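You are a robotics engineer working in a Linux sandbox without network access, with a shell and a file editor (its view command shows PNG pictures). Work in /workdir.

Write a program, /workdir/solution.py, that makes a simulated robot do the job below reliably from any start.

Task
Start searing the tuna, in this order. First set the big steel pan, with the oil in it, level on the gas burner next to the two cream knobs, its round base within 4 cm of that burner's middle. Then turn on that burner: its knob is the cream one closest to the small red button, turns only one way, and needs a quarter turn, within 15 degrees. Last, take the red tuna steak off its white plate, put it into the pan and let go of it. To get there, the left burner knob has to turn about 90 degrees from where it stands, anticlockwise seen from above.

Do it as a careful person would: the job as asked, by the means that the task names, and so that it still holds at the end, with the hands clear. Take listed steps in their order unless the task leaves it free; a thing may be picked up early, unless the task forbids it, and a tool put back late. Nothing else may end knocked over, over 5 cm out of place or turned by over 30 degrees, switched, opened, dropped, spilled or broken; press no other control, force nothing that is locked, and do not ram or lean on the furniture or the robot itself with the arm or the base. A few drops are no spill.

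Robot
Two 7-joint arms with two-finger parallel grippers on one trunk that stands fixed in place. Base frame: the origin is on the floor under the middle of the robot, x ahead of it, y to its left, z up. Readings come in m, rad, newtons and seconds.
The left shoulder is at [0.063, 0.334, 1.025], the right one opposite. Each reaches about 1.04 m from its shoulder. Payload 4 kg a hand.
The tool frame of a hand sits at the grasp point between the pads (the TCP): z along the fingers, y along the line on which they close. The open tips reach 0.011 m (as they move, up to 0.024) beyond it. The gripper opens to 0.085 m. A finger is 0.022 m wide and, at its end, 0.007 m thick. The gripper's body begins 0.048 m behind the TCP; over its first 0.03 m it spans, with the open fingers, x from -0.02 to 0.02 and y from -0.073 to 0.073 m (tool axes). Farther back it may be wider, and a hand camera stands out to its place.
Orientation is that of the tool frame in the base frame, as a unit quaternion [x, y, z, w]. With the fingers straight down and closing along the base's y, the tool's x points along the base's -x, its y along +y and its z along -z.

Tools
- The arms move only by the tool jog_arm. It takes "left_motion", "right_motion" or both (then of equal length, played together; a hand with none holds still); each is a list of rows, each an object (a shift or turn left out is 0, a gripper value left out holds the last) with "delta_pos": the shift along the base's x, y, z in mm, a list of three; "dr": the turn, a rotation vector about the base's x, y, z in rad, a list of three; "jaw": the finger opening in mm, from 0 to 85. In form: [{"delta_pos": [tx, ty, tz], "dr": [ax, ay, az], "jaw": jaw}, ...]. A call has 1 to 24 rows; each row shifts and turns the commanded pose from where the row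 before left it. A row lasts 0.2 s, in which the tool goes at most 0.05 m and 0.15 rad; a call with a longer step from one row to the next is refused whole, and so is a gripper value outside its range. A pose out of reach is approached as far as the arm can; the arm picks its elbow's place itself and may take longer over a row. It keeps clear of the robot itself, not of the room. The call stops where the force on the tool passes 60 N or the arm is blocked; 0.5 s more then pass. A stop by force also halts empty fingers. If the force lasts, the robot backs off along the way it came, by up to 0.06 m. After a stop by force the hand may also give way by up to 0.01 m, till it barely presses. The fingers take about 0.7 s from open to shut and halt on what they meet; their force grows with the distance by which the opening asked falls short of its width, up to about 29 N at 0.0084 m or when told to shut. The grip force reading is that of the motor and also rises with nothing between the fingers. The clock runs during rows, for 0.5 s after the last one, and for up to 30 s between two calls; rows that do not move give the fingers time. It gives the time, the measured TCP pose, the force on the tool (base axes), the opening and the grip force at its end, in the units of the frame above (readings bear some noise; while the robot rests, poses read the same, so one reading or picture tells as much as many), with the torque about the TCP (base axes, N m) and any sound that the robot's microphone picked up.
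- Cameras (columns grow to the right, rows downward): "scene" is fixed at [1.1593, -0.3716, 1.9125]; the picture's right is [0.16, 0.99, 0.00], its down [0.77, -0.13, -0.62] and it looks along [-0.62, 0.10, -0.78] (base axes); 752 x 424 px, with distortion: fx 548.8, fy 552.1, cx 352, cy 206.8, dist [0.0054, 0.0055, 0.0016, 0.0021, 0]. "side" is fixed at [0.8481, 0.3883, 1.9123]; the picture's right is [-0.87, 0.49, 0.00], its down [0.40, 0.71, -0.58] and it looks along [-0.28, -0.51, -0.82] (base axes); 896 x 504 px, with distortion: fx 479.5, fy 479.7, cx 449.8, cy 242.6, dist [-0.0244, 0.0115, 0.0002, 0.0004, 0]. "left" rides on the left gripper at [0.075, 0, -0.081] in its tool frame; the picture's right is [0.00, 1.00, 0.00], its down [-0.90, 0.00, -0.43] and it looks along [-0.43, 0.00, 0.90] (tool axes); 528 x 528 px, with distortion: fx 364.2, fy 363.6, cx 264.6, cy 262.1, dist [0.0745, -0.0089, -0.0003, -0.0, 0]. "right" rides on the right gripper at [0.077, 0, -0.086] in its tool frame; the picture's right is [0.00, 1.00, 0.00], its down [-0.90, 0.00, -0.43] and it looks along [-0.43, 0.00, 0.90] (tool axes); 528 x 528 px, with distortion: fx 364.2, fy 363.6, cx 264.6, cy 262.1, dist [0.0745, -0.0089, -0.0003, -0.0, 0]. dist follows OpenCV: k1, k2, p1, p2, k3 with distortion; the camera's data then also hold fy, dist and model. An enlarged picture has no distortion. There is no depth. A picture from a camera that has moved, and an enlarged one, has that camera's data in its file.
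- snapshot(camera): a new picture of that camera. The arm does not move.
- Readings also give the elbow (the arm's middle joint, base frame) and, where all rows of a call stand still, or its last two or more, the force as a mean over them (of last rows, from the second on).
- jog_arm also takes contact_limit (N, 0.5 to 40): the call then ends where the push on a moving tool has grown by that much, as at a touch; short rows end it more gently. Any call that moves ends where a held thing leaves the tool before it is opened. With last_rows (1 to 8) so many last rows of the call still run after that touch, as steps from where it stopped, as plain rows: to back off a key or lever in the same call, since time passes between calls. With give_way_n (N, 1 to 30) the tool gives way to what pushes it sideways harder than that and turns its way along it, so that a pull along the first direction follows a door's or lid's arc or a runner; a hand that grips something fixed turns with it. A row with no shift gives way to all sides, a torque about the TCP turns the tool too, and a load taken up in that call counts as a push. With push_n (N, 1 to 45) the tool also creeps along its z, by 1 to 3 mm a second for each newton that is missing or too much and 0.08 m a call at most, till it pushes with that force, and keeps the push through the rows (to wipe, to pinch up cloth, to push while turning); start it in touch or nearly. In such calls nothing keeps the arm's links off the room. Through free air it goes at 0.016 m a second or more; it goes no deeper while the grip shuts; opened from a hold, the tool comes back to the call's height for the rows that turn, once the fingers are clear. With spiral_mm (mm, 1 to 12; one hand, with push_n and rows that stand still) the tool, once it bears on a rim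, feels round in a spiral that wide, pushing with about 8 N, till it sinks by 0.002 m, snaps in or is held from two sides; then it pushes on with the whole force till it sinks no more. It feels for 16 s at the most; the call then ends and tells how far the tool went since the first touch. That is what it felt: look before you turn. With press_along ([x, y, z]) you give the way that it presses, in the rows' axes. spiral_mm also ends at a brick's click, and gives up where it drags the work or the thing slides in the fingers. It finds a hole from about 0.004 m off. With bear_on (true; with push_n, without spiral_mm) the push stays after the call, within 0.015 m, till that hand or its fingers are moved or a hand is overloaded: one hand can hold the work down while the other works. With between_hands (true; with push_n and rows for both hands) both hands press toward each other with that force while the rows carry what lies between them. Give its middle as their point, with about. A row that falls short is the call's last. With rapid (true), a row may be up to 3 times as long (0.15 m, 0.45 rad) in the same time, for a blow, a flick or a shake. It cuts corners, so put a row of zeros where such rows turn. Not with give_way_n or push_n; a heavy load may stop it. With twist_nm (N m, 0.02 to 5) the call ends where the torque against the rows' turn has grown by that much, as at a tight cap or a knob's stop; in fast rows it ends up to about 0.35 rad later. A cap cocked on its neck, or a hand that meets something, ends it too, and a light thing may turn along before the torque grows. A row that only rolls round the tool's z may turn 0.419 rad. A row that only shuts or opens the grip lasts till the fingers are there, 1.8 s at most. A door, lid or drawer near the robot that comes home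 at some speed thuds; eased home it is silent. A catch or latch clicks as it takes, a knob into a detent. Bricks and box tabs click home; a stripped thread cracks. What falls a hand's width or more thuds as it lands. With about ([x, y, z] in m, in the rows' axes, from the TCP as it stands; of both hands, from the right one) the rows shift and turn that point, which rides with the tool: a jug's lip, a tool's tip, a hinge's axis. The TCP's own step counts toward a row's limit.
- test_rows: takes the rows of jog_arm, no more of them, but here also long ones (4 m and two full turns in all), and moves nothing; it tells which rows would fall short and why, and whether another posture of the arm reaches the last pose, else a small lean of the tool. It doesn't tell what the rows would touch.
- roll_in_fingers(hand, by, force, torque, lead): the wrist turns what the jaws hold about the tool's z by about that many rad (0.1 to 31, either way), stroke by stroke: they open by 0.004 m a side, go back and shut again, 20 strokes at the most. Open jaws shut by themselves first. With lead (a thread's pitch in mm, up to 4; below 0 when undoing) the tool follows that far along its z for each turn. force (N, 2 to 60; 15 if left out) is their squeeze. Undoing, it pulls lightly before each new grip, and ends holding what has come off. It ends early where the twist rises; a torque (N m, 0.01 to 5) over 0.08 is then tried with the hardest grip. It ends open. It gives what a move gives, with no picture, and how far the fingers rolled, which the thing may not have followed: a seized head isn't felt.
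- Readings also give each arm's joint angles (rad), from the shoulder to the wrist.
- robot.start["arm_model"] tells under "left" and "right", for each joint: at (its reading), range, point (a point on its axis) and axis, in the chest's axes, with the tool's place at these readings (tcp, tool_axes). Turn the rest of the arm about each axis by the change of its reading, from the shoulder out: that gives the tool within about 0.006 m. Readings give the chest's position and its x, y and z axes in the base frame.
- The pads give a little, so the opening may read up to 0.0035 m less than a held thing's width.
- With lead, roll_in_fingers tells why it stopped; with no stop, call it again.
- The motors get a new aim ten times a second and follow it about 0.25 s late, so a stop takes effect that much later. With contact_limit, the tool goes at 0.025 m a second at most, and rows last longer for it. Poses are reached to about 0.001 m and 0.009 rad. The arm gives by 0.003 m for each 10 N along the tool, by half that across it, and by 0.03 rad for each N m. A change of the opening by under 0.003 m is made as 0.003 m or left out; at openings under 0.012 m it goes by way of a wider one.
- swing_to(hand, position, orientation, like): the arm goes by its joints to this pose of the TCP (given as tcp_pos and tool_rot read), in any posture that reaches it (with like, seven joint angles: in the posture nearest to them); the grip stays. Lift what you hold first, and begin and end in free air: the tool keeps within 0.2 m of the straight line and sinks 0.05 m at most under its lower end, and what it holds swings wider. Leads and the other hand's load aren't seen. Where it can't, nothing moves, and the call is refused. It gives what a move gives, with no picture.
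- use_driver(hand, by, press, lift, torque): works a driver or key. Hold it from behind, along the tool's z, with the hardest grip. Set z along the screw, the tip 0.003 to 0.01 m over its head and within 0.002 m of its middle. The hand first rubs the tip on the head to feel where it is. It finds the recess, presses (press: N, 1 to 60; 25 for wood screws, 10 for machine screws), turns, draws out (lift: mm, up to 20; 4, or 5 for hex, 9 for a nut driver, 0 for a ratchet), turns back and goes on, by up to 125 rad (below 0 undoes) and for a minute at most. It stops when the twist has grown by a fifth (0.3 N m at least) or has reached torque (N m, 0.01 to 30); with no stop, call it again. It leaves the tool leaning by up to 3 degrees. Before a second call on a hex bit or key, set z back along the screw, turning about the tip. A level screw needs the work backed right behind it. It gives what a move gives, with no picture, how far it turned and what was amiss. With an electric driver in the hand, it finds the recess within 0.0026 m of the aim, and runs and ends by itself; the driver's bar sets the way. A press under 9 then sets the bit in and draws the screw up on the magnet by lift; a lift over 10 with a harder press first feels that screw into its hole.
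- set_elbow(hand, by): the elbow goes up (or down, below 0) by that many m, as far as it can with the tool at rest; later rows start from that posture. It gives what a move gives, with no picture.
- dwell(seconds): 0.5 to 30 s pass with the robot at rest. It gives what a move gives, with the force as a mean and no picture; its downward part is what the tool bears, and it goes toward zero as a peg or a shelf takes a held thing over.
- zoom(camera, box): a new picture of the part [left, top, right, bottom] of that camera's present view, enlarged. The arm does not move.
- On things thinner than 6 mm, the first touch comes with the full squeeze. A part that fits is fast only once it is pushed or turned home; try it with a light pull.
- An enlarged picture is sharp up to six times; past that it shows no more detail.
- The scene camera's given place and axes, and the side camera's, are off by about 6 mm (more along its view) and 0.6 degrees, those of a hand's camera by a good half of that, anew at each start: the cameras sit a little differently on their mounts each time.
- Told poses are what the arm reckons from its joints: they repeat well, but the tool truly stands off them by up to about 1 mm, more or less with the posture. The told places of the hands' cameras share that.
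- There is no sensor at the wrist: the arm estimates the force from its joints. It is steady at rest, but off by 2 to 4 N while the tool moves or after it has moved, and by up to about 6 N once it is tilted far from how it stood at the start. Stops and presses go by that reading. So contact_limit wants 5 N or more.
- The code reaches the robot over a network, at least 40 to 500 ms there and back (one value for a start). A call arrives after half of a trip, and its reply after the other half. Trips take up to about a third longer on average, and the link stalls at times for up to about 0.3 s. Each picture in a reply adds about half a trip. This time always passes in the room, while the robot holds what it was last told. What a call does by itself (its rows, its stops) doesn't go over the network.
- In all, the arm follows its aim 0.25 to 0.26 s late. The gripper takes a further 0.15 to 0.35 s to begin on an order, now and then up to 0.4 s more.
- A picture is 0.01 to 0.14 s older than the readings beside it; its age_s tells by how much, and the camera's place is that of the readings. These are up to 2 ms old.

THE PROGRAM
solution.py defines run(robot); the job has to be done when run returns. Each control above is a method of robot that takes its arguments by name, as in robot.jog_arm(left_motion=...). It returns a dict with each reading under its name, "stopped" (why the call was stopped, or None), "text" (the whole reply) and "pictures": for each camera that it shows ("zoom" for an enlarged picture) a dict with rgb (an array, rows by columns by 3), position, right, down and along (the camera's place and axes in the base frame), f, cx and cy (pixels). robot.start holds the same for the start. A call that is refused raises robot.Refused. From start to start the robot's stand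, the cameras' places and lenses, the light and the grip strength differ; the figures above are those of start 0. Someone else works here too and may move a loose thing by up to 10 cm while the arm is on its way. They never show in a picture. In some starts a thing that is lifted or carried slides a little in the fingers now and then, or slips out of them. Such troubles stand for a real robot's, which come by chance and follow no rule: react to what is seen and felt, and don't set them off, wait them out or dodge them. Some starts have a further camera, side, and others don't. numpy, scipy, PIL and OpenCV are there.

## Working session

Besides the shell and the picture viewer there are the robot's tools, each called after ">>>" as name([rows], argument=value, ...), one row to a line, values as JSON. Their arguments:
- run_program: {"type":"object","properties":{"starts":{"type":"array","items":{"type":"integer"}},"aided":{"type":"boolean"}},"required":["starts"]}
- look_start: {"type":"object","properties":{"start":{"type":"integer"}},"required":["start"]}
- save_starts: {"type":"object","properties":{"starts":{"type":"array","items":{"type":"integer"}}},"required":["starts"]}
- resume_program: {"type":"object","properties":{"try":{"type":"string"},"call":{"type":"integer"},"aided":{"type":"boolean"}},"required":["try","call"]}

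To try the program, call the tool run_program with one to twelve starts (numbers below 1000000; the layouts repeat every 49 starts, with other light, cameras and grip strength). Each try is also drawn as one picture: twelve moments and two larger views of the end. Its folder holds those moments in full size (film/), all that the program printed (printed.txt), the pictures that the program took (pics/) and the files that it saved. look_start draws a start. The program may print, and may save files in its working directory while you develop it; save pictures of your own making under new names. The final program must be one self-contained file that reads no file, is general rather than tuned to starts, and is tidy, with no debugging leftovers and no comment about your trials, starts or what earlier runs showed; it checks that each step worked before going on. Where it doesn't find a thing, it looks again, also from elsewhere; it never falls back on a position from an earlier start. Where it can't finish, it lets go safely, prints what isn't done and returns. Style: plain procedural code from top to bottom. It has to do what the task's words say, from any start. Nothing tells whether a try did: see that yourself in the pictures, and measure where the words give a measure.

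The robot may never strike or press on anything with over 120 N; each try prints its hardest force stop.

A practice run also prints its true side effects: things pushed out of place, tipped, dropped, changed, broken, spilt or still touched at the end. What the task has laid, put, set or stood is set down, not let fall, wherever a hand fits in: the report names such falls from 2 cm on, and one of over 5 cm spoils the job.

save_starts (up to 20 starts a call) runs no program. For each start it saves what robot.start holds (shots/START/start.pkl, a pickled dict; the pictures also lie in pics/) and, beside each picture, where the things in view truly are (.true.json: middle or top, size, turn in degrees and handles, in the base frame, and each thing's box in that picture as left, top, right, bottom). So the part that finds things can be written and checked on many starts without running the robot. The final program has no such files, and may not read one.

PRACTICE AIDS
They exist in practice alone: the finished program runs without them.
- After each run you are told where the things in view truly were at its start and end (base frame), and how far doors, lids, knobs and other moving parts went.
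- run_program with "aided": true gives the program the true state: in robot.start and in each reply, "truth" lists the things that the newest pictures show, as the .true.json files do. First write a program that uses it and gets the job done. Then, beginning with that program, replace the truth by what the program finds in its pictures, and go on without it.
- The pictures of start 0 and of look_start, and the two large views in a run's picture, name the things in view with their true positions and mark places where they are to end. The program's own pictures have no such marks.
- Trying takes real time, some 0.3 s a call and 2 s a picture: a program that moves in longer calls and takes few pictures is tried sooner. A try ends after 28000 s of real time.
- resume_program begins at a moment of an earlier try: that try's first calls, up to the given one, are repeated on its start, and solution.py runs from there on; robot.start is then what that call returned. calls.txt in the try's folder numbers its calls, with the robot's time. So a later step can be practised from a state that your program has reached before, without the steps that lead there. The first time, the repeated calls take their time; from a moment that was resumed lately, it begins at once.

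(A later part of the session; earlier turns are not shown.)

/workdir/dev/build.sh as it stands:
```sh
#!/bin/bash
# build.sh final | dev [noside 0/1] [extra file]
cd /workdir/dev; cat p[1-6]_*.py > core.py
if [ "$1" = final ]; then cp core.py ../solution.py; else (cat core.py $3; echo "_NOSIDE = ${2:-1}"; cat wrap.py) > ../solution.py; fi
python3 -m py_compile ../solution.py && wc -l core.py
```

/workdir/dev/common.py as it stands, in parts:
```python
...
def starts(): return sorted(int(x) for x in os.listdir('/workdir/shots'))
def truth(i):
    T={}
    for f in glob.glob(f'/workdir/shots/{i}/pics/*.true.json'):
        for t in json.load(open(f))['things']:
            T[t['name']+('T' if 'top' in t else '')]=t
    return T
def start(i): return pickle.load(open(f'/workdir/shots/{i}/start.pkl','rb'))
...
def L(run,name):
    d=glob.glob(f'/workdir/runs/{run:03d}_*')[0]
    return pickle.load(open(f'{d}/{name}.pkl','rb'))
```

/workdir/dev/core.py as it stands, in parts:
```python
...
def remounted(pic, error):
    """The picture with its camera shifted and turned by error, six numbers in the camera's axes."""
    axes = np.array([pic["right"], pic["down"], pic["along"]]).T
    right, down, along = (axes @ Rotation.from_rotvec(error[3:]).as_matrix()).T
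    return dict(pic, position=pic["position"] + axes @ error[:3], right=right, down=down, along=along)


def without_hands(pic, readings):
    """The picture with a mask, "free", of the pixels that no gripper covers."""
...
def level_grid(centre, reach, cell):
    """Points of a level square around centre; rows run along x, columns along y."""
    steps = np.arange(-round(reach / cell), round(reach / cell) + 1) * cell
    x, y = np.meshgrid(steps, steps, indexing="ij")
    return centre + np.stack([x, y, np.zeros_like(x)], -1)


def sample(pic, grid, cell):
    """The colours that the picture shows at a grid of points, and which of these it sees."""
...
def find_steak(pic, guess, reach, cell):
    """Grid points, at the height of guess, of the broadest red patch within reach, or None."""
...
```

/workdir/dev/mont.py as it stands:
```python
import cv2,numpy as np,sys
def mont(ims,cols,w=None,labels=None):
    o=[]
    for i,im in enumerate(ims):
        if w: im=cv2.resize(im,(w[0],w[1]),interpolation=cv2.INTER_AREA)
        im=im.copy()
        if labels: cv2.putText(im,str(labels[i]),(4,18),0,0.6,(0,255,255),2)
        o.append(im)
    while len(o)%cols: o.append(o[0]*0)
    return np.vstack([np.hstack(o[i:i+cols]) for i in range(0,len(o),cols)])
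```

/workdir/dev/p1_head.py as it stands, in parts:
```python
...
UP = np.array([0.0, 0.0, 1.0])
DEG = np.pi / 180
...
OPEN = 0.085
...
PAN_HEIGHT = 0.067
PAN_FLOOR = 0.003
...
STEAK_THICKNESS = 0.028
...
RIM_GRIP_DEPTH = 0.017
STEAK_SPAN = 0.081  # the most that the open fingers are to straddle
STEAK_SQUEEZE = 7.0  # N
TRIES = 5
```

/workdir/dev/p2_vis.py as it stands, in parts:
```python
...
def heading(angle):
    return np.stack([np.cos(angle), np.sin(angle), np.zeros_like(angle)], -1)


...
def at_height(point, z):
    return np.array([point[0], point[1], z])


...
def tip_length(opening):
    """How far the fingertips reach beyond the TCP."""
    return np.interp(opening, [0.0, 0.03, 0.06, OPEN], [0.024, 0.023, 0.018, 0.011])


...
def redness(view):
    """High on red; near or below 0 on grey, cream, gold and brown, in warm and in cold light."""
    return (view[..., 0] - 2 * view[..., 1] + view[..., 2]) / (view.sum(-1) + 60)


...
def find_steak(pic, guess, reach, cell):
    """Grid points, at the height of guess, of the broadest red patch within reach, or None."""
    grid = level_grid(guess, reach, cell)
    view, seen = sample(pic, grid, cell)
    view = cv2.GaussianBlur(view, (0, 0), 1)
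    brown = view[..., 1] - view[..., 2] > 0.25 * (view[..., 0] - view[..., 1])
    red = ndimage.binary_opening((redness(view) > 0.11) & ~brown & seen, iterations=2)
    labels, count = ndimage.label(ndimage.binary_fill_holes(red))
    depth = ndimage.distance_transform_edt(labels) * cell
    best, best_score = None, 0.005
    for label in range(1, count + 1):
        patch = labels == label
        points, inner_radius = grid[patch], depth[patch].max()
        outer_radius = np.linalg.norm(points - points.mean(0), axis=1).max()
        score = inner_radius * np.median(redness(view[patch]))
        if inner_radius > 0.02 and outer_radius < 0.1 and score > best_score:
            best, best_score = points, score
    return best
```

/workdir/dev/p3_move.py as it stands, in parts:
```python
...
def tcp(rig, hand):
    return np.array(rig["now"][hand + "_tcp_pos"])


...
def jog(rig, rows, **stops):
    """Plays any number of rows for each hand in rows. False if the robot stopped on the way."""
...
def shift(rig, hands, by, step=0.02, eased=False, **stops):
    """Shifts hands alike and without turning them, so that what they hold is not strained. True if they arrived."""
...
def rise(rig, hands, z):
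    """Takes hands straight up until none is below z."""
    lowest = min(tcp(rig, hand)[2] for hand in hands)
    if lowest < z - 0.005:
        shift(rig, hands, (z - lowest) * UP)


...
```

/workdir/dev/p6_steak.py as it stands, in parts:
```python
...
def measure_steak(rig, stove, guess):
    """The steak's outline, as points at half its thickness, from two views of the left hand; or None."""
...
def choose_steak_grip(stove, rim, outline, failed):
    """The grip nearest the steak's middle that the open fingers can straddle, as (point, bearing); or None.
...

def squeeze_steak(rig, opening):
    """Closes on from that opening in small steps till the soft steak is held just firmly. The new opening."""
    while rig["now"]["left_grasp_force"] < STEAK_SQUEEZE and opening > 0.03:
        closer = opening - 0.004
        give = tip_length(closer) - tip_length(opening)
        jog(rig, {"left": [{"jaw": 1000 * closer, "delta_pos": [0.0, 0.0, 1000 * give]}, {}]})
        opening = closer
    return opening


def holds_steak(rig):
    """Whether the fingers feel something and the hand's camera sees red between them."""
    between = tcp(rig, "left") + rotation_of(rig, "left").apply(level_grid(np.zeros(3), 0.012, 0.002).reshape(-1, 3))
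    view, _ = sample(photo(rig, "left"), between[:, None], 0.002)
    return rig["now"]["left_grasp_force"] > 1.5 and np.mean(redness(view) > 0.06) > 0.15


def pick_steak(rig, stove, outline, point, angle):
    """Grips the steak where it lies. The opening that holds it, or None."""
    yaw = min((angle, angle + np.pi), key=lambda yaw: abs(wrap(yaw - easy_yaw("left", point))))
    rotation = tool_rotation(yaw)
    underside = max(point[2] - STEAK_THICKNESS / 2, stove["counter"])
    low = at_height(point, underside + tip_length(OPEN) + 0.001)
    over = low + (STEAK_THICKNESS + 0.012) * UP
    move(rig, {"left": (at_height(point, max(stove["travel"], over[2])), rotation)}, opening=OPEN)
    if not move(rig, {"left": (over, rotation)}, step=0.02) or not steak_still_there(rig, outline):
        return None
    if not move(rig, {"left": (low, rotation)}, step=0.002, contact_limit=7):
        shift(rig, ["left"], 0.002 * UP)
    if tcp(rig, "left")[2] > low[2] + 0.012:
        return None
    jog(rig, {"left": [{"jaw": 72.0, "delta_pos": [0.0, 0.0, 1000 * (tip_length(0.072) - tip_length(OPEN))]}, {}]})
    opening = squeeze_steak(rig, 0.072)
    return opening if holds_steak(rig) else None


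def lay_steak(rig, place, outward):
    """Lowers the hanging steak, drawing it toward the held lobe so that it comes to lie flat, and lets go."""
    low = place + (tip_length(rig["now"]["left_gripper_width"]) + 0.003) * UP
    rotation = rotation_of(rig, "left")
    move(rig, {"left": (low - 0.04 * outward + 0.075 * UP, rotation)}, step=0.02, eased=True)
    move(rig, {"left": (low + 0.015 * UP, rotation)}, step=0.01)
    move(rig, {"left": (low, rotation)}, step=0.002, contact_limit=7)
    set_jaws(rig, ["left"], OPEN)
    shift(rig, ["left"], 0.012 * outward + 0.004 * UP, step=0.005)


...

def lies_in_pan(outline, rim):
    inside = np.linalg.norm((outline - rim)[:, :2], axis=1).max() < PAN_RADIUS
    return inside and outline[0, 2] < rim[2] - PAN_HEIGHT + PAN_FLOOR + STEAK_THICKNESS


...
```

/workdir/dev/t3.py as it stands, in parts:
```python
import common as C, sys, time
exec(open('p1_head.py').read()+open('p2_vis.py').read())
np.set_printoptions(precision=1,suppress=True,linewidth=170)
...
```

View /tmp/a.png

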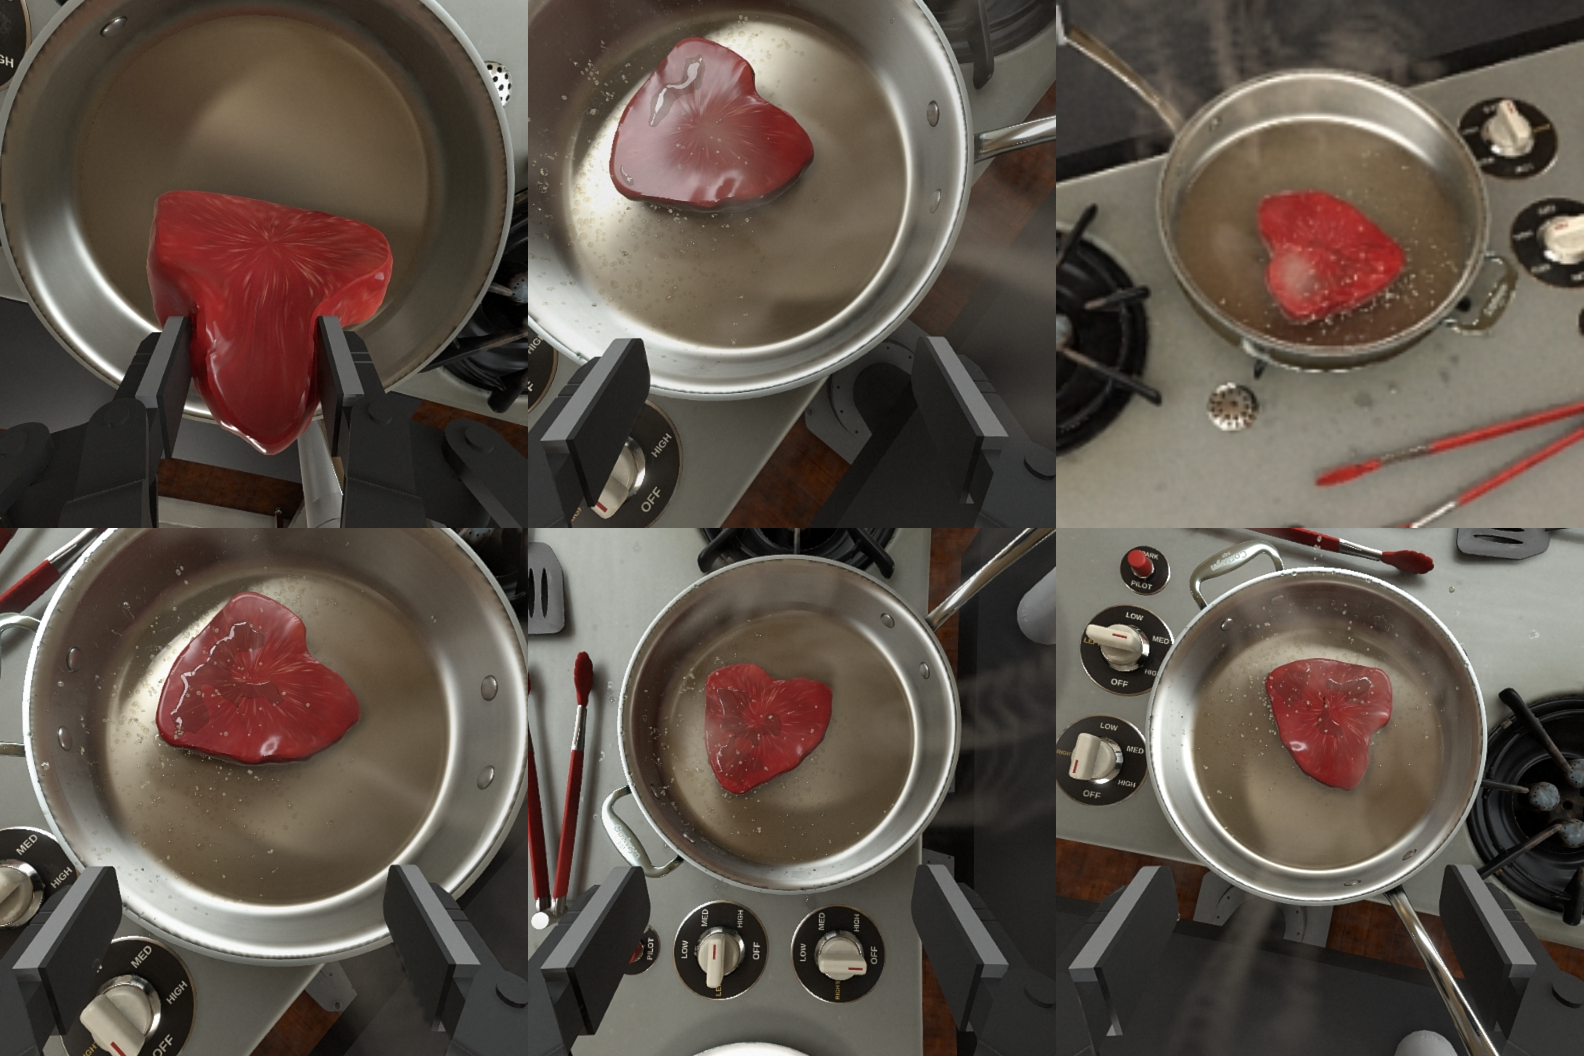

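```bash
cd /workdir/dev && sed -n 88,124p ../runs/010_start2/log.txt | cut -c1-200; python3 -c "
from common import *
lg=L(10,'log')
ims=[]
for i in (60,62,65,72,74,76):
    for c,p in lg[i][2].get('pictures',{}).items():
        im=cv2.imdecode(p['rgb'],1)[...,::-1]; ims.append(np.ascontiguousarray(im))
cv2.imwrite('/tmp/a.png',mont(ims,3))
"; python3 -c "import mujoco" 
```

```text
57 move<stand_by t107 | l [0.3639,0.3336,1.2138] F[0.4,0.5,0.0] M[-0.15,0.04,-0.01] w0.0853 g0.0
58 overview<locate_steak snapshot scene
59 move<look t109 | l [0.3644,0.3368,1.0847] F[-0.1,1.8,0.3] M[-0.31,0.1,-0.19] w0.0853 g0.1
60 look<measure_steak snapshot left
61 move<look t111 | l [0.4151,0.3369,1.0765] F[1.3,0.1,-0.4] M[-0.06,0.12,-0.12] w0.0853 g0.1
62 look<measure_steak snapshot left
  = measure_steak pts10613@[0.4689, 0.3355, 0.9272]
  = lies_in_pan False
  = choose_steak_grip ([0.5044, 0.3208, 0.9272], 5.7596)
63 move<pick_steak t114 | l [0.5042,0.3212,1.0605] F[-1.2,0.5,0.5] M[-0.18,-0.19,-0.04] w0.0853 g0.1
64 move<pick_steak t115 | l [0.504,0.3205,0.9647] F[-0.1,0.2,0.7] M[-0.04,-0.04,-0.02] w0.0853 g0.0
65 steak_still_there<pick_steak snapshot left
  = steak_still_there True
66 move<pick_steak t120 | l [0.5043,0.3201,0.9258] F[-0.4,2.9,2.1] M[-0.48,0.0,-0.03] w0.0853 g0.2
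67 pick_steak<put_steak_in_pan t122 | l [0.5043,0.3199,0.93] F[1.1,1.3,2.3] M[-0.32,0.14,-0.03] w0.074 g3.0
  TRUE tuna steak {'centre': [0.47, 0.335, 0.928], 'top_z': 0.943}
68 squeeze_steak<pick_steak t124 | l [0.5042,0.3199,0.9313] F[0.8,-0.6,3.5] M[-0.09,0.09,-0.06] w0.0692 g3.5
  TRUE tuna steak {'centre': [0.47, 0.334, 0.928], 'top_z': 0.944}
69 squeeze_steak<pick_steak t126 | l [0.5041,0.3201,0.9325] F[-1.2,0.0,6.2] M[-0.12,-0.06,-0.1] w0.0656 g4.8
  TRUE tuna steak {'centre': [0.47, 0.335, 0.928], 'top_z': 0.945}
70 squeeze_steak<pick_steak t127 | l [0.5042,0.3205,0.9328] F[-0.5,1.5,2.7] M[-0.4,-0.05,0.03] w0.064 g4.9
  TRUE tuna steak {'centre': [0.47, 0.335, 0.929], 'top_z': 0.945}
71 squeeze_steak<pick_steak t129 | l [0.5044,0.3207,0.9335] F[-0.6,-0.3,3.6] M[-0.43,0.07,0.01] w0.0616 g7.8
  TRUE tuna steak {'centre': [0.47, 0.335, 0.929], 'top_z': 0.946}
72 holds_steak<pick_steak snapshot left
  = holds_steak True
  = pick_steak 0.0560
73 shift<carry_steak t133 | l [0.5046,0.3202,0.9817] F[0.0,0.7,-2.7] M[-0.26,-0.09,-0.09] w0.058 g6.0
  TRUE tuna steak {'centre': [0.472, 0.334, 0.957], 'top_z': 1.001}
74 holds_steak<carry_steak snapshot left
  = holds_steak True
75 shift<carry_steak t135 | l [0.5046,0.3203,1.0826] F[1.4,0.4,-1.4] M[-0.12,0.13,-0.09] w0.0552 g0.1
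  !! stopped in row 6 (left hand): the held thing left the tool; the commanded pose is now the measured one
  TRUE tuna steak {'centre': [0.438, 0.336, 0.93], 'top_z': 0.948}
76 holds_steak<carry_steak snapshot left
  = holds_steak False
  = carry_steak False
```

View /tmp/a.png

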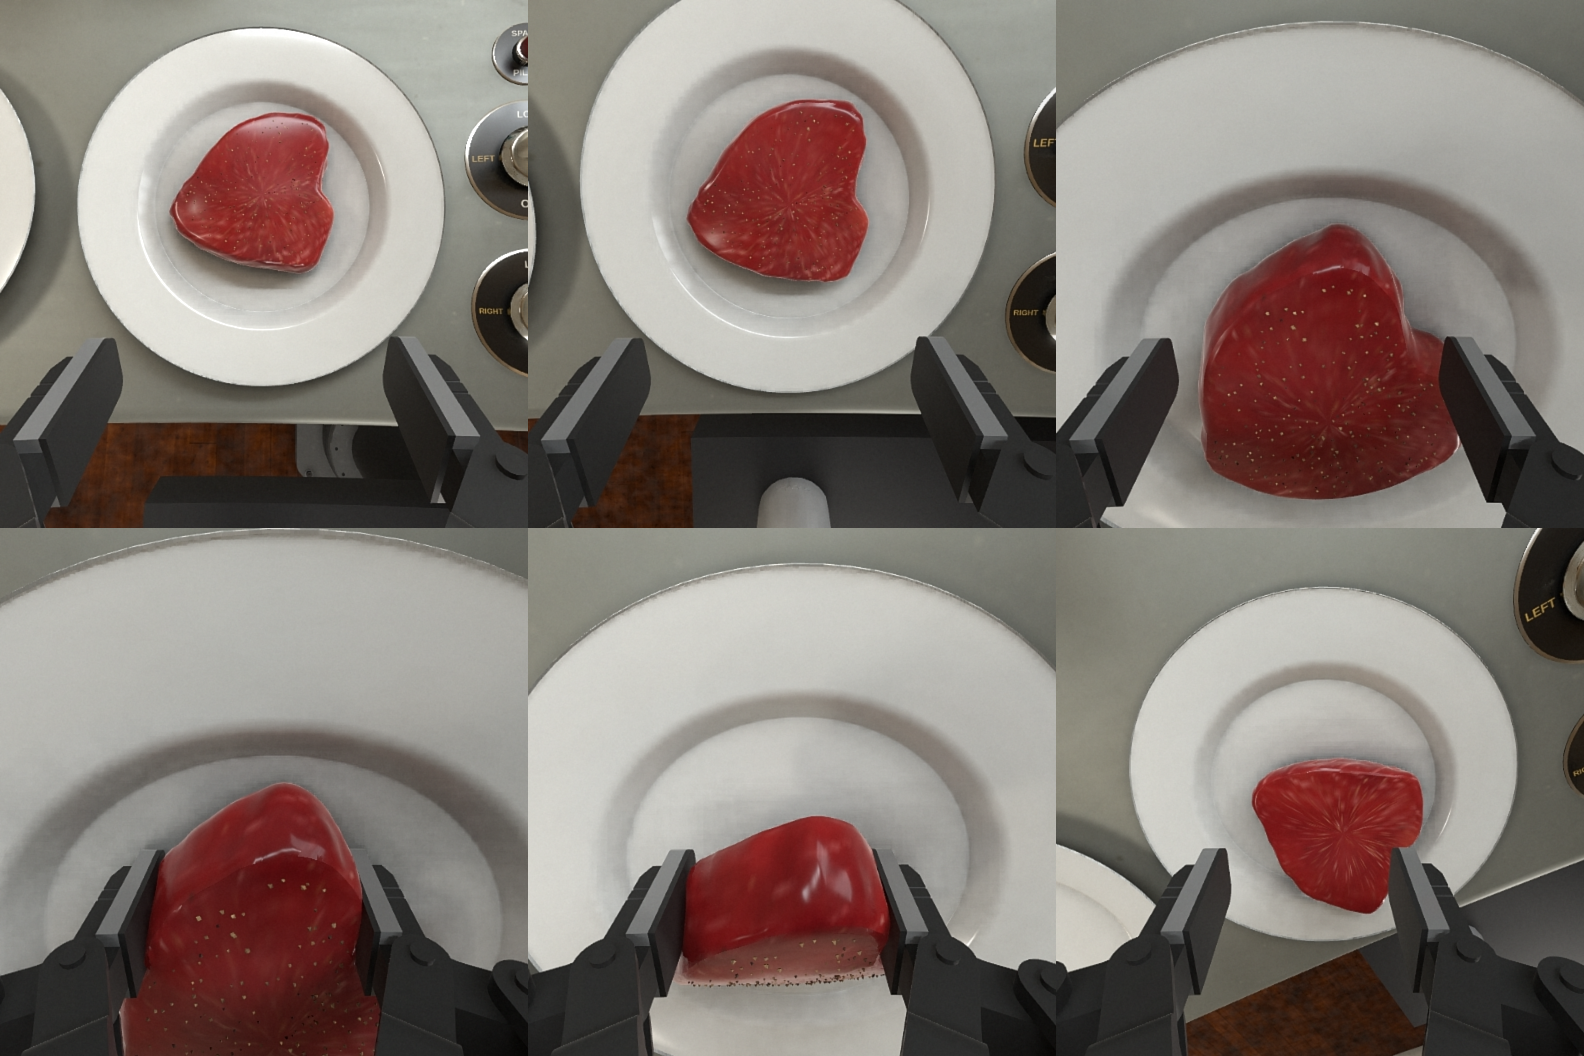

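```bash
cd /workdir/dev && cat > lg.py <<'E'
from common import *
import core as C
def pics_of(run, err):
    lg=L(run,'log'); now=lg[0][2]; out={}; tr={}
    for i,(n,k,r) in enumerate(lg):
        if 'left_tcp_pos' in r: now=r
        t=r.get('truth') or []
        for x in (t['things'] if isinstance(t,dict) else t):
            if x['name']=='tuna steak': tr=x
        if i and n=='snapshot':
            c=k['camera']; p=dict(r['pictures'][c]); p['rgb']=cv2.imdecode(p['rgb'],1)
            p=C.without_hands(C.remounted(p,np.array(err)) if c=='left' else p,now); p['tr']=tr; p['now']=now; p['cam']=c; out[i]=p
    return out
E2=[0.0034,-0.0034,0.0025,0.0021,0.0072,-0.0004]
E
cat > t4.py <<'E'
from lg import *
import re
P=pics_of(10,E2)
ids=[int(l.split()[0]) for l in open('../runs/010_start2/log.txt') if 'look<measure_steak snap' in l]
ims=[]
for a in ids:
    if a+2 not in ids: continue
    A,B=P[a],P[a+2]; t=B['tr']; c=np.array(t['centre'])
    zs=np.arange(0.92,1.02,0.001); sc=[]
    o=C.find_steak(B,c,0.2,0.001); 
    for z in zs:
        k=(z-B['position'][2])/(c[2]-B['position'][2])
        g=B['position']+k*(C.level_grid(o.mean(0),0.036,0.0008)-B['position'])
        l=[np.log(C.sample(p,g,0.0008)[0][...,1]+20) for p in (A,B)]
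        l=[np.clip(x-cv2.GaussianBlur(x,(0,0),3),-.08,.08) for x in l]
        sc.append((l[0]*l[1]).sum()/np.sqrt((l[0]**2).sum()*(l[1]**2).sum()))
    z=zs[np.argmax(sc)]; k=(z-B['position'][2])/(c[2]-B['position'][2])
    print(a,t['centre'],t['top_z'],'z %.3f ncc %.2f area %d'%(z,max(sc),len(o)*k*k), np.round(B['position']+k*(o.mean(0)-B['position']),4))
    for p in (A,B):
        o=C.find_steak(p,c,0.2,0.001); g=C.level_grid(c,0.1,0.001); v=C.sample(p,g,0.001)[0].astype(np.uint8)[...,::-1].copy()
        m=np.zeros(v.shape[:2],np.uint8); ij=np.round((o-g[0,0])[:,:2]/0.001).astype(int).clip(0,200); m[ij[:,0],ij[:,1]]=1
        cv2.drawContours(v,cv2.findContours(m,0,1)[0],-1,(0,255,0),1); ims.append(v)
cv2.imwrite('/tmp/a.png',mont(ims,6))
E
python3 t4.py
```

```text
60 [0.471, 0.335, 0.928] 0.943 z 0.942 ncc 0.86 area 9552 [0.469  0.3354 0.942 ]
79 [0.438, 0.336, 0.93] 0.948 z 0.946 ncc 0.92 area 10202 [0.4386 0.3353 0.946 ]
96 [0.438, 0.334, 0.929] 0.947 z 0.941 ncc 0.78 area 10614 [0.4388 0.333  0.941 ]
119 [0.449, 0.305, 0.93] 0.945 z 0.942 ncc 0.88 area 10583 [0.4502 0.3042 0.942 ]
146 [0.451, 0.299, 0.931] 0.949 z 0.943 ncc 0.85 area 10440 [0.4523 0.2983 0.943 ]
172 [0.445, 0.309, 0.929] 0.945 z 0.942 ncc 0.70 area 10485 [0.4464 0.3085 0.942 ]
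194 [0.357, 0.32, 0.943] 0.965 z 0.961 ncc 0.79 area 8500 [0.3517 0.324  0.961 ]
216 [0.36, 0.312, 0.943] 0.965 z 0.952 ncc 0.14 area 9906 [0.3565 0.3139 0.952 ]
233 [0.36, 0.311, 0.943] 0.965 z 0.955 ncc 0.22 area 9621 [0.3569 0.3133 0.955 ]
269 [0.468, -0.099, 0.95] 0.967 z 0.963 ncc 0.60 area 10231 [ 0.4685 -0.0997  0.963 ]
```

View /tmp/a.png

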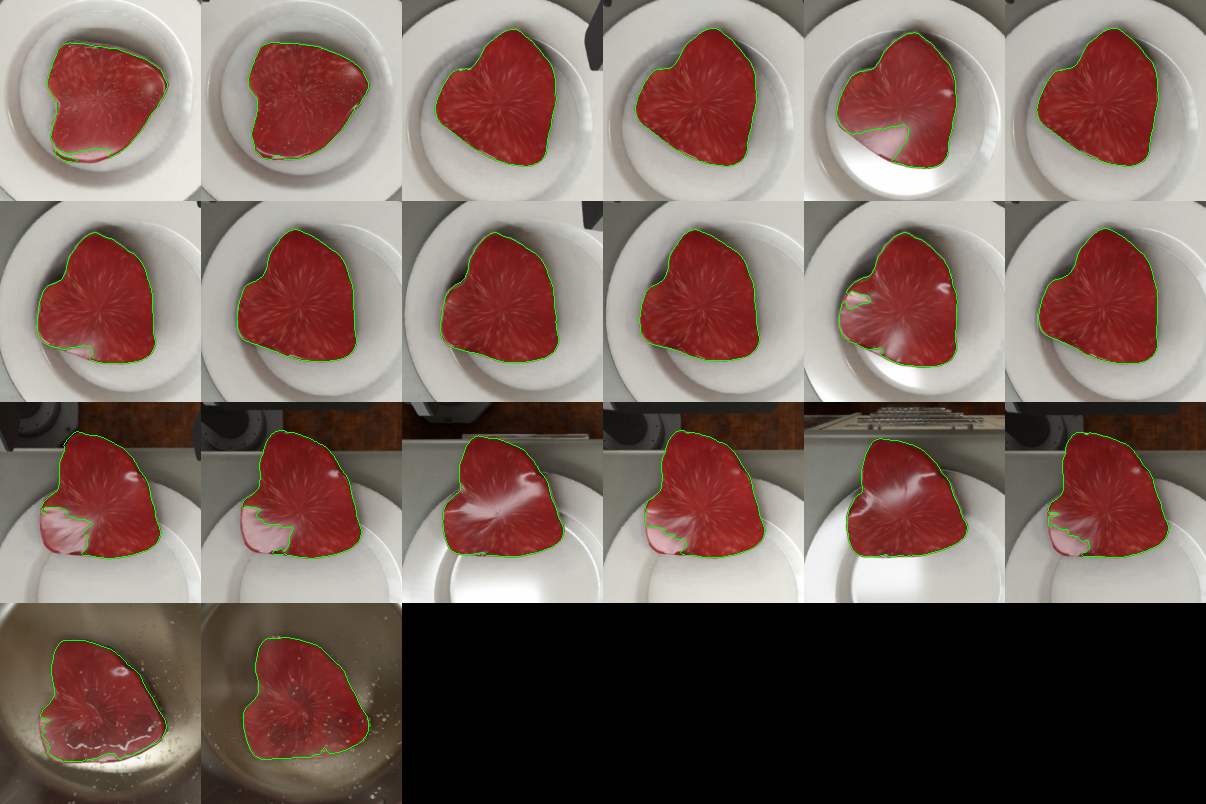

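```bash
cd /workdir/dev && cat > t5.py <<'E'
from lg import *
P=pics_of(10,E2)
ims=[]
for a in (60,62,96,172,194,196,216,264,269,271,273,275):
    p=P[a]; c=np.array(p['tr']['centre'])+[0,0,.014]
    g=C.level_grid(c,0.1,0.001); v=cv2.GaussianBlur(C.sample(p,g,0.001)[0],(0,0),.7)
    r=C.redness(v)
    ims+= [v.astype(np.uint8)[...,::-1], cv2.applyColorMap((np.clip((r+0.05)/0.2,0,1)*255).astype(np.uint8),cv2.COLORMAP_JET)]
cv2.imwrite('/tmp/a.png',mont(ims,6))
# colour cast on the plate / steak in all saved starts
o=[]
for i in starts():
    s=start(i);T=truth(i); c=np.array(T['tuna steak']['centre'])
    for cam,p in s['pictures'].items():
        p=C.without_hands(p,s); g=C.level_grid(c,0.12,0.002); v,seen=C.sample(p,g,0.002); rad=np.linalg.norm(g-c,axis=-1); r=C.redness(v)
        a=seen&(rad>.09)&(rad<.115); b=seen&(rad<.025)
        if a.sum()>50 and b.sum()>50: o.append((np.median(r[a]),np.median(r[b]),cam,i))
for cam in ('left','scene','side'):
    x=np.array([q[:2] for q in o if q[2]==cam]); 
    if len(x): print(cam,len(x),np.percentile(x,[0,5,50,95,100],axis=0).T.round(3))
E
python3 t5.py
```

```text
left 46 [[-0.021 -0.02  -0.007  0.002  0.005]
 [ 0.229  0.273  0.304  0.32   0.326]]
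scene 60 [[-0.026 -0.022 -0.007  0.001  0.008]
 [ 0.113  0.278  0.327  0.345  0.353]]
side 60 [[-0.021 -0.017 -0.007  0.     0.004]
 [ 0.041  0.196  0.321  0.345  0.352]]
```

View /tmp/a.png

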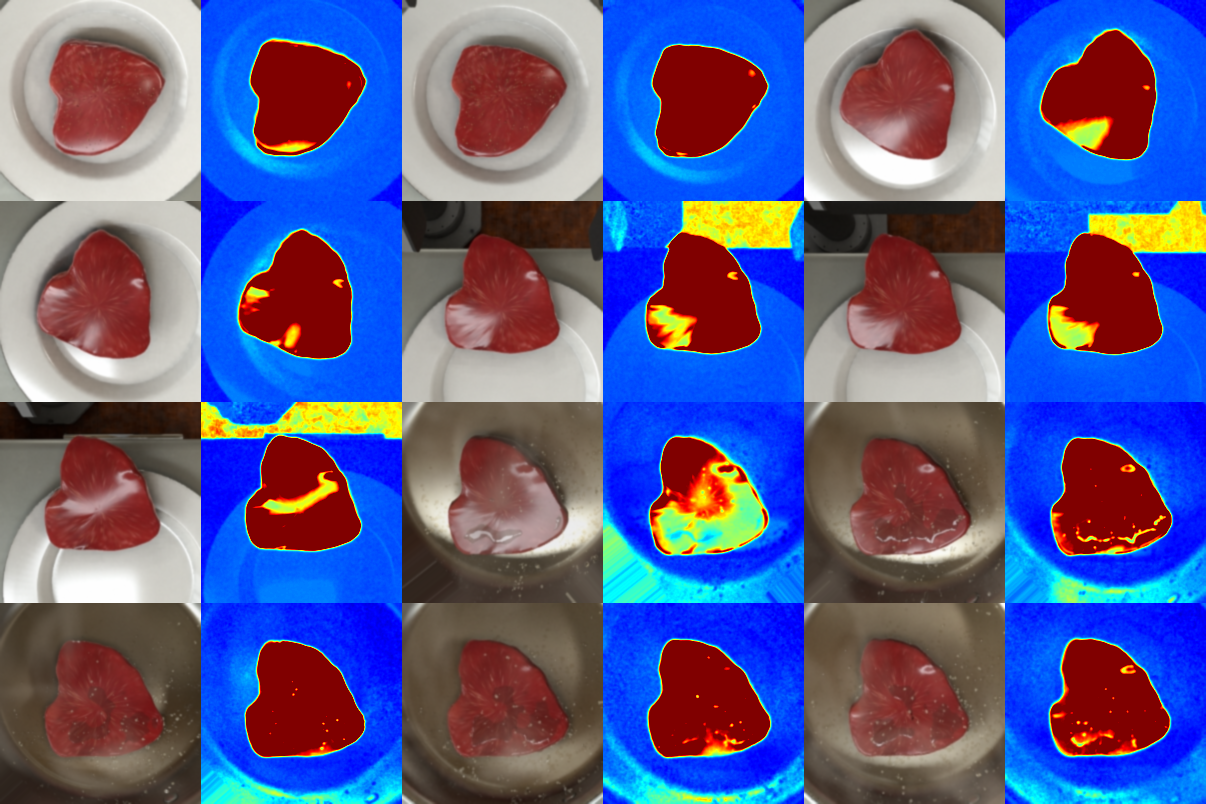

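```bash
cd /workdir/dev && python3 - <<'E'
import re
s=open('p2_vis.py').read()
old=s[s.index('    view = cv2.GaussianBlur(view, (0, 0), 1)\n    brown'):s.index('    labels, count = ndimage.label(ndimage.binary_fill_holes(red))')]
new='''    view = cv2.GaussianBlur(view, (0, 0), 0.8)
    shade = redness(view)
    brown = view[..., 1] - view[..., 2] > 0.25 * (view[..., 0] - view[..., 1])
    glossy = (view.sum(-1) > 360) & (shade > np.maximum(0.025, 0.45 * ndimage.maximum_filter(shade, 3)))
    red = ndimage.binary_opening((((shade > 0.11) & ~brown) | glossy) & seen, iterations=2)
    red = ndimage.binary_closing(red, iterations=2)
'''
open('p2_vis.py','w').write(s.replace(old,new))
E
./build.sh dev; cat > t4.py <<'E'
from lg import *
P=pics_of(10,E2)
ids=[int(l.split()[0]) for l in open('../runs/010_start2/log.txt') if 'look<measure_steak snap' in l]+[273,275]
ims=[]
for a,b in [(a,a+2) for a in ids if a+2 in ids and a!=271]+[(264,271)]:
    A,B=P[a],P[b]; t=B['tr']; c=np.array(t['centre'])
    ro,o=[C.find_steak(p,c,0.2,0.001) for p in (A,B)]
    rays=np.array([o.mean(0)-B['position'],A['position']-ro.mean(0)]).T; bl=A['position']-B['position']
    l=np.linalg.lstsq(rays,bl,rcond=None)[0]; k=l[0]
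    print(a,t['centre'],t['top_z'],'miss %.4f area %d %d'%(np.linalg.norm(rays@l-bl),len(o)*k*k,len(ro)*l[1]**2), np.round(B['position']+k*(o.mean(0)-B['position']),4))
    for p in (A,B):
        o=C.find_steak(p,c,0.2,0.001); g=C.level_grid(c,0.1,0.001); v=C.sample(p,g,0.001)[0].astype(np.uint8)[...,::-1].copy()
        m=np.zeros(v.shape[:2],np.uint8); ij=np.round((o-g[0,0])[:,:2]/0.001).astype(int).clip(0,200); m[ij[:,0],ij[:,1]]=1
        cv2.drawContours(v,cv2.findContours(m,0,1)[0],-1,(0,255,0),1); ims.append(v)
cv2.imwrite('/tmp/a.png',mont(ims,6))
E
python3 t4.py
```

```text
866 core.py
60 [0.471, 0.335, 0.928] 0.943 miss 0.0004 area 10276 10437 [0.4693 0.3353 0.9342]
79 [0.438, 0.336, 0.93] 0.948 miss 0.0001 area 10637 10627 [0.4387 0.3353 0.9412]
96 [0.438, 0.334, 0.929] 0.947 miss 0.0005 area 10960 10930 [0.4388 0.333  0.9372]
119 [0.449, 0.305, 0.93] 0.945 miss 0.0001 area 10918 10863 [0.4502 0.3043 0.9384]
146 [0.451, 0.299, 0.931] 0.949 miss 0.0002 area 10783 10732 [0.4523 0.2983 0.9392]
172 [0.445, 0.309, 0.929] 0.945 miss 0.0001 area 10896 10912 [0.4464 0.3085 0.9375]
194 [0.357, 0.32, 0.943] 0.965 miss 0.0001 area 10333 10233 [0.3563 0.3186 0.9551]
216 [0.36, 0.312, 0.943] 0.965 miss 0.0003 area 10723 10194 [0.3593 0.3111 0.951 ]
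233 [0.36, 0.311, 0.943] 0.965 miss 0.0009 area 10863 10163 [0.3596 0.3106 0.9493]
269 [0.468, -0.099, 0.95] 0.967 miss 0.0006 area 10561 10645 [ 0.4685 -0.0995  0.9597]
273 [0.468, -0.099, 0.95] 0.967 miss 0.0004 area 10136 10166 [ 0.4677 -0.0989  0.9637]Traceback (most recent call last):
  File "/workdir/dev/t4.py", line 8, in <module>
    rays=np.array([o.mean(0)-B['position'],A['position']-ro.mean(0)]).T; bl=A['position']-B['position']
                                                         ^^^^^^^
AttributeError: 'NoneType' object has no attribute 'mean'
```

View /tmp/a.png

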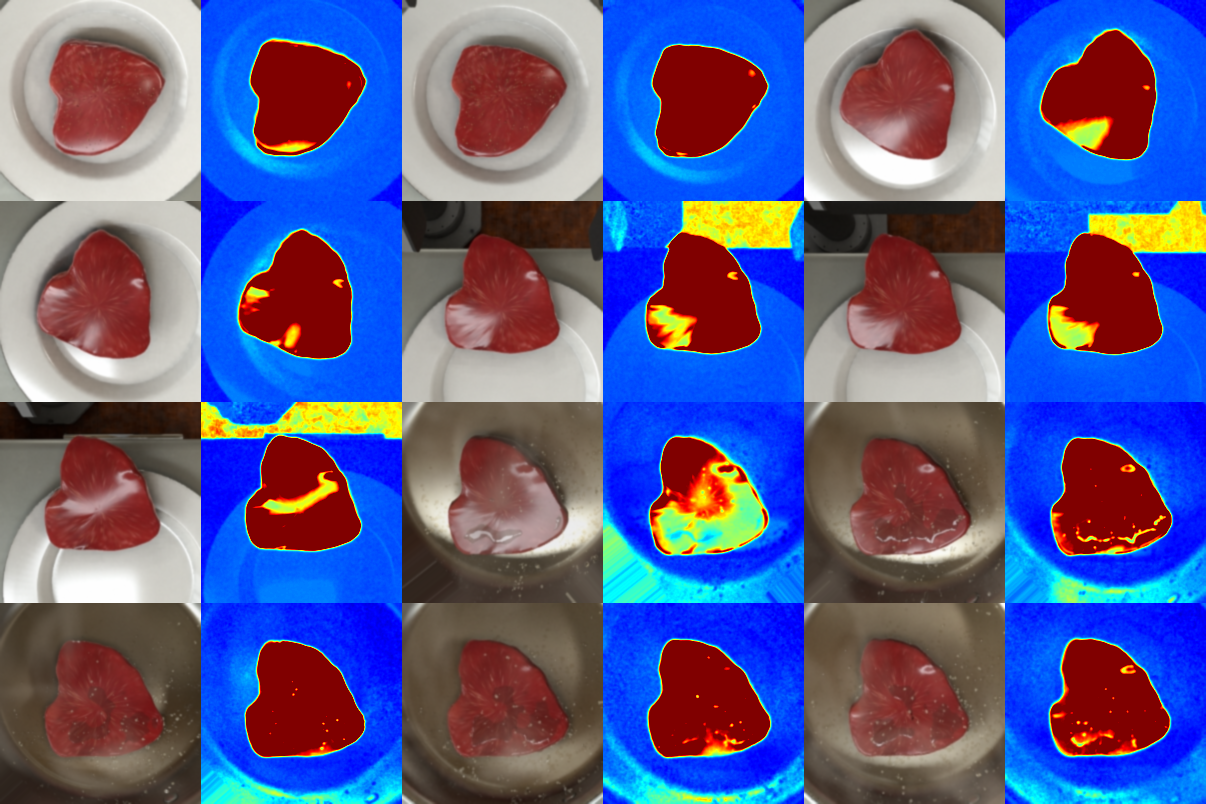

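```bash
cd /workdir/dev && python3 - <<'E'
s=open('p2_vis.py').read()
s=s.replace("score = inner_radius * np.median(redness(view[patch]))","score = inner_radius * np.percentile(shade[patch], 90)")
open('p2_vis.py','w').write(s)
s=open('p1_head.py').read()
s=s.replace("STEAK_SPAN = 0.081","STEAK_SPAN = 0.084").replace("STEAK_SQUEEZE = 7.0","STEAK_SQUEEZE = 12.0")
open('p1_head.py','w').write(s)
s=open('p6_steak.py').read()
a,b=s.index('def squeeze_steak'),s.index('def holds_steak')
s=s[:a]+'''def closing_rows(openings):
    """Rows that take the fingers through these openings while their tips keep their height."""
    return [{"jaw": 1000 * opening, "delta_pos": [0.0, 0.0, 1000 * give]}
            for opening, give in zip(openings[1:], np.diff(tip_length(openings)))] + [{}]


def squeeze_steak(rig, opening):
    """Closes on from that opening in small steps till the soft steak is held just firmly. The new opening."""
    while rig["now"]["left_grasp_force"] < STEAK_SQUEEZE and opening > 0.036:
        jog(rig, {"left": closing_rows([opening, opening - 0.005])})
        opening -= 0.005
    return opening


'''+s[b:]
s=s.replace("underside = max(point[2] - STEAK_THICKNESS / 2, stove[\"counter\"])","underside = max(point[2] - 0.75 * STEAK_THICKNESS, stove[\"counter\"])")
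s=s.replace('''    jog(rig, {"left": [{"jaw": 72.0, "delta_pos": [0.0, 0.0, 1000 * (tip_length(0.072) - tip_length(OPEN))]}, {}]})
    opening = squeeze_steak(rig, 0.072)
''','''    inward = [{"delta_pos": (-3 * heading(angle)).tolist()}] * 3
    jog(rig, {"left": inward + closing_rows(np.linspace(OPEN, 0.055, 6))})
    opening = squeeze_steak(rig, 0.055)
''').replace("low = at_height(point, underside + tip_length(OPEN) + 0.001)","low = at_height(point, underside + tip_length(OPEN) + 0.003)")
a,b=s.index('def lay_steak'),s.index('def lies_in_pan')
s=s[:a]+'''def lay_steak(rig, place, outward, hang):
    """Lowers the drooping steak on an arc about its far edge, so that it comes to lie flat, and lets go."""
    width = rig["now"]["left_gripper_width"]
    low = place + (tip_length(width) + 0.003) * UP
    arc = [low + hang * ((np.cos(angle) - 1) * outward + np.sin(angle) * UP) for angle in np.arange(60, 9, -5) * DEG]
    way = np.vstack([np.linspace(tcp(rig, "left"), arc[0], 7), arc[1:]])
    jog(rig, {"left": [{"delta_pos": (1000 * step).tolist()} for step in np.diff(way, axis=0)]})
    shift(rig, ["left"], low - tcp(rig, "left"), step=0.003, contact_limit=7)
    jog(rig, {"left": closing_rows(np.linspace(width, OPEN, 5))})
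    shift(rig, ["left"], 0.012 * outward + 0.004 * UP, step=0.005)


def carry_steak(rig, rim, outline, point, angle, opening):
    """Takes the gripped steak over the rim and lays it in the middle of the pan. False if it is lost on the way."""
    outward = heading(angle)
    hang = np.max((point - outline) @ outward)
    place = at_height(rim + point - outline.mean(0) + 0.01 * outward, rim[2] - PAN_HEIGHT + PAN_FLOOR)
    clear = rim[2] + hang + 0.025
    for goal, step in ((at_height(tcp(rig, "left"), clear), 0.014), (at_height(place - hang / 2 * outward, clear), 0.035)):
        arrived = shift(rig, ["left"], goal - tcp(rig, "left"), step=step, eased=True)
        if not holds_steak(rig):
            return False
        if rig["now"]["left_grasp_force"] < 0.7 * STEAK_SQUEEZE:
            opening = squeeze_steak(rig, opening)
        if not arrived:
            shift(rig, ["left"], goal - tcp(rig, "left"), eased=True)
    lay_steak(rig, place, outward, hang)
    return True


'''+s[b:]
s=s.replace("outline[0, 2] < rim[2] - PAN_HEIGHT + PAN_FLOOR + STEAK_THICKNESS","outline[0, 2] < rim[2] - PAN_HEIGHT + PAN_FLOOR + 1.4 * STEAK_THICKNESS")
open('p6_steak.py','w').write(s)
E
cat > x2.py <<'E'

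def sear(rig, steps):
    A=np.array
    rig["mount_error"]=A([0.0034,-0.0034,0.0025,0.0021,0.0072,-0.0004])
    stove={"counter":.9103,"knob":A([.505,.1248,.9458]),"other_knob":A([.3852,.1247,.9458]),"button":A([.5892,.1247,.9283]),"off":3.1449,"burner":A([.4451,-.0883,.9323]),"travel":1.0603}
    rim=A([.4411,-.0923,.9993])
    outline=measure_steak(rig,stove,A([.47,.335,.93]))
    grip=choose_steak_grip(stove,rim,outline,[])
    opening=pick_steak(rig,stove,outline,*grip)
    if opening is not None:
        _ls=lay_steak
        def ls(*a):
            rig["robot"].snapshot(camera="scene"); _ls(*a)
        globals()["lay_steak"]=ls
        carry_steak(rig,rim,outline,*grip,opening)
    rise(rig,["left"],stove["travel"])
    globals()["stand_by"]=lambda *a:None
E
./build.sh dev 1 x2.py
```

```text
872 core.py
```

>>> resume_program(try="010_start2", call=59, aided=true)

```text
start 2: the program ran to its end; ended at 128 s after 12 calls; force stops 0; side effects: none; picture: runs/011_start2/film.png
truly, at the start (base frame, m): saute pan middle [0.357, -0.406, 0.993], turned -142.0 degrees; left burner top [0.443, -0.087, 0.932], turned -90.0 degrees; left burner knob middle [0.505, 0.125, 0.926], turned to 0.0 degrees (shut 0.0, open 180.0); tuna steak middle [0.471, 0.335, 0.928]; saute pan top [0.435, -0.345, 0.935], turned -90.0 degrees; right burner knob middle [0.385, 0.125, 0.926], turned to 0.0 degrees (shut 0.0, open 180.0); burner grate middle [0.443, -0.087, 0.92], turned -89.0 degrees; drip bowl middle [0.443, -0.087, 0.893], turned -90.0 degrees; peppered tuna plate middle [0.465, 0.335, 0.922], turned -70.0 degrees; burner grate middle [0.443, -0.371, 0.92], turned -90.0 degrees; pilot igniter button middle [0.592, 0.125, 0.923], slid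 to -0.0 (shut 0.0, open 0.005); drip bowl middle [0.443, -0.371, 0.893], turned -90.0 degrees
truly, at the end (base frame, m): saute pan middle [0.365, -0.153, 0.993], turned -142.0 degrees; left burner top [0.443, -0.087, 0.932], turned -90.0 degrees; left burner knob middle [0.505, 0.125, 0.926], turned to 90.3 degrees (shut 0.0, open 180.0); tuna steak middle [0.443, 0.328, 0.929]; saute pan top [0.442, -0.093, 0.935], turned -90.0 degrees; peppered tuna plate middle [0.465, 0.335, 0.922], turned -70.0 degrees; timer start button middle [0.704, 0.279, 0.934], slid to -0.0 (shut 0.0, open 0.002); pepper mill middle [0.74, 0.39, 1.0], turned -90.0 degrees; right burner knob middle [0.385, 0.125, 0.926], turned to 0.0 degrees (shut 0.0, open 180.0); pilot igniter button middle [0.592, 0.125, 0.923], slid to -0.0 (shut 0.0, open 0.005); timer dial middle [0.72, 0.224, 0.941], turned to 0.0 degrees (shut 0.0, open 240.0); kitchen timer middle [0.72, 0.25, 0.921], turned -90.0 degrees; canola oil bottle middle [0.73, 0.51, 1.054], turned -80.0 degrees; burner grate middle [0.443, -0.371, 0.92], turned -90.0 degrees; drip bowl middle [0.443, -0.371, 0.893], turned -90.0 degrees; serving plate middle [0.46, 0.635, 0.922], turned -90.0 degrees
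truly, parts that move: left burner knob turns from 0 (shut) to 180 (open) degrees: 0 at the start, 0 to 90.3 on the way, 90.3 at the end; right burner knob turns from 0 (shut) to 180 (open) degrees: 0 at the start, 0 to 0 on the way, 0 at the end; pilot igniter button slides from 0 (shut) to 5 (open) mm: -0 at the start, -0 to -0 on the way, -0 at the end; timer dial turns from 0 (shut) to 240 (open) degrees: 0 at the start, 0 to 0 on the way, 0 at the end; timer start button slides from 0 (shut) to 2 (open) mm: -0 at the start, -0 to -0 on the way, -0 at the end; top island drawer slides from 0 (shut) to 475 (open) mm: 0 at the start, 0 to 0 on the way, 0 at the end; second island drawer slides from 0 (shut) to 475 (open) mm: 0 at the start, 0 to 0 on the way, 0 at the end
Not done: set the pan on the burner; turn the burner on; put the tuna into the pan
```

```bash
cd /workdir/runs; cut -c1-170 $(ls -d */ | tail -1)log.txt
```

```text
1 move<look t110 | l [0.3698,0.3359,1.0855] F[-0.3,1.1,0.1] M[-0.2,-0.09,-0.24] w0.0853 g0.2
  TRUE saute pan {'centre': [0.365, -0.153, 0.993], 'yaw': -142.0, 'tilt': 0}
  TRUE tuna steak {'centre': [0.471, 0.335, 0.928], 'top_z': 0.943}
  TRUE saute pan {'top': [0.442, -0.093, 0.935], 'yaw': -90.0}
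  TRUE peppered tuna plate {'centre': [0.465, 0.335, 0.922], 'yaw': -70.0, 'tilt': 0}
2 look<measure_steak snapshot left
3 move<look t112 | l [0.4178,0.3348,1.0761] F[0.4,1.7,-0.2] M[-0.4,0.13,-0.14] w0.0853 g0.1
4 look<measure_steak snapshot left
  = measure_steak pts10618@[0.4692, 0.3353, 0.9355]
  = choose_steak_grip ([0.4972, 0.3275, 0.9355], 5.9167)
5 move<pick_steak t114 | l [0.4976,0.327,1.0601] F[1.9,-0.1,0.3] M[-0.1,0.18,-0.01] w0.0853 g0.1
6 move<pick_steak t116 | l [0.4966,0.3284,0.969] F[0.2,0.3,1.1] M[0.04,0.04,-0.08] w0.0853 g0.1
7 steak_still_there<pick_steak snapshot left
  = steak_still_there True
8 move<pick_steak t121 | l [0.4975,0.3289,0.932] F[1.4,1.5,6.8] M[-0.28,-0.02,-0.05] w0.0856 g0.1
  TRUE tuna steak {'centre': [0.47, 0.335, 0.928], 'top_z': 0.943}
9 pick_steak t124 | l [0.4901,0.3315,0.941] F[2.0,1.1,5.6] M[-0.09,0.06,-0.06] w0.0592 g13.7
  TRUE tuna steak {'centre': [0.463, 0.34, 0.929], 'top_z': 0.946}
10 holds_steak<pick_steak snapshot left
  TRUE tuna steak {'centre': [0.463, 0.339, 0.929], 'top_z': 0.947}
  = holds_steak True
  = pick_steak 0.0550
11 shift<carry_steak t128 | l [0.4887,0.3318,1.0673] F[0.2,1.6,-0.8] M[-0.36,-0.02,-0.1] w0.0452 g0.0
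  !! stopped in row 14 (left hand): the held thing left the tool; the commanded pose is now the measured one
  TRUE tuna steak {'centre': [0.443, 0.328, 0.929], 'top_z': 0.944}
12 holds_steak<carry_steak snapshot left
  = holds_steak False
  = carry_steak False
```

```bash
cd /workdir/dev && cat > show.py <<'E'
import sys
from common import *
run=int(sys.argv[1]); lg=L(run,'log'); ids=[int(x) for x in sys.argv[2:]] or range(1,len(lg))
ims=[];lab=[]
for i in ids:
    for c,p in lg[i][2].get('pictures',{}).items():
        ims.append(np.ascontiguousarray(cv2.imdecode(p['rgb'],1)[...,::-1]));lab.append(i)
cv2.imwrite('/tmp/a.png',mont(ims,min(3,len(ims)) if len(ims)<7 else 4,(440,440) if len(ims)<7 else (330,330),lab))
E
python3 show.py 11 7 10 12; python3 - <<'E'
from common import *
fs=sorted(glob.glob('/workdir/runs/011_start2/film/*'));print([f.split('/')[-1] for f in fs], cv2.imread(fs[0]).shape)
ims=[cv2.imread(f)[110:270,490:650] for f in fs[-6:]]
a=cv2.imread('/tmp/a.png');cv2.imwrite('/tmp/a.png',np.vstack([a,mont(ims,6,(220,220))]))
E
```

```text
['00_0s.png', '01_12s.png', '02_23s.png', '03_30s.png', '04_42s.png', '05_52s.png', '06_69s.png', '07_83s.png', '08_96s.png', '09_102s.png', '10_116s.png', '11_128s.png'] (400, 640, 3)
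```

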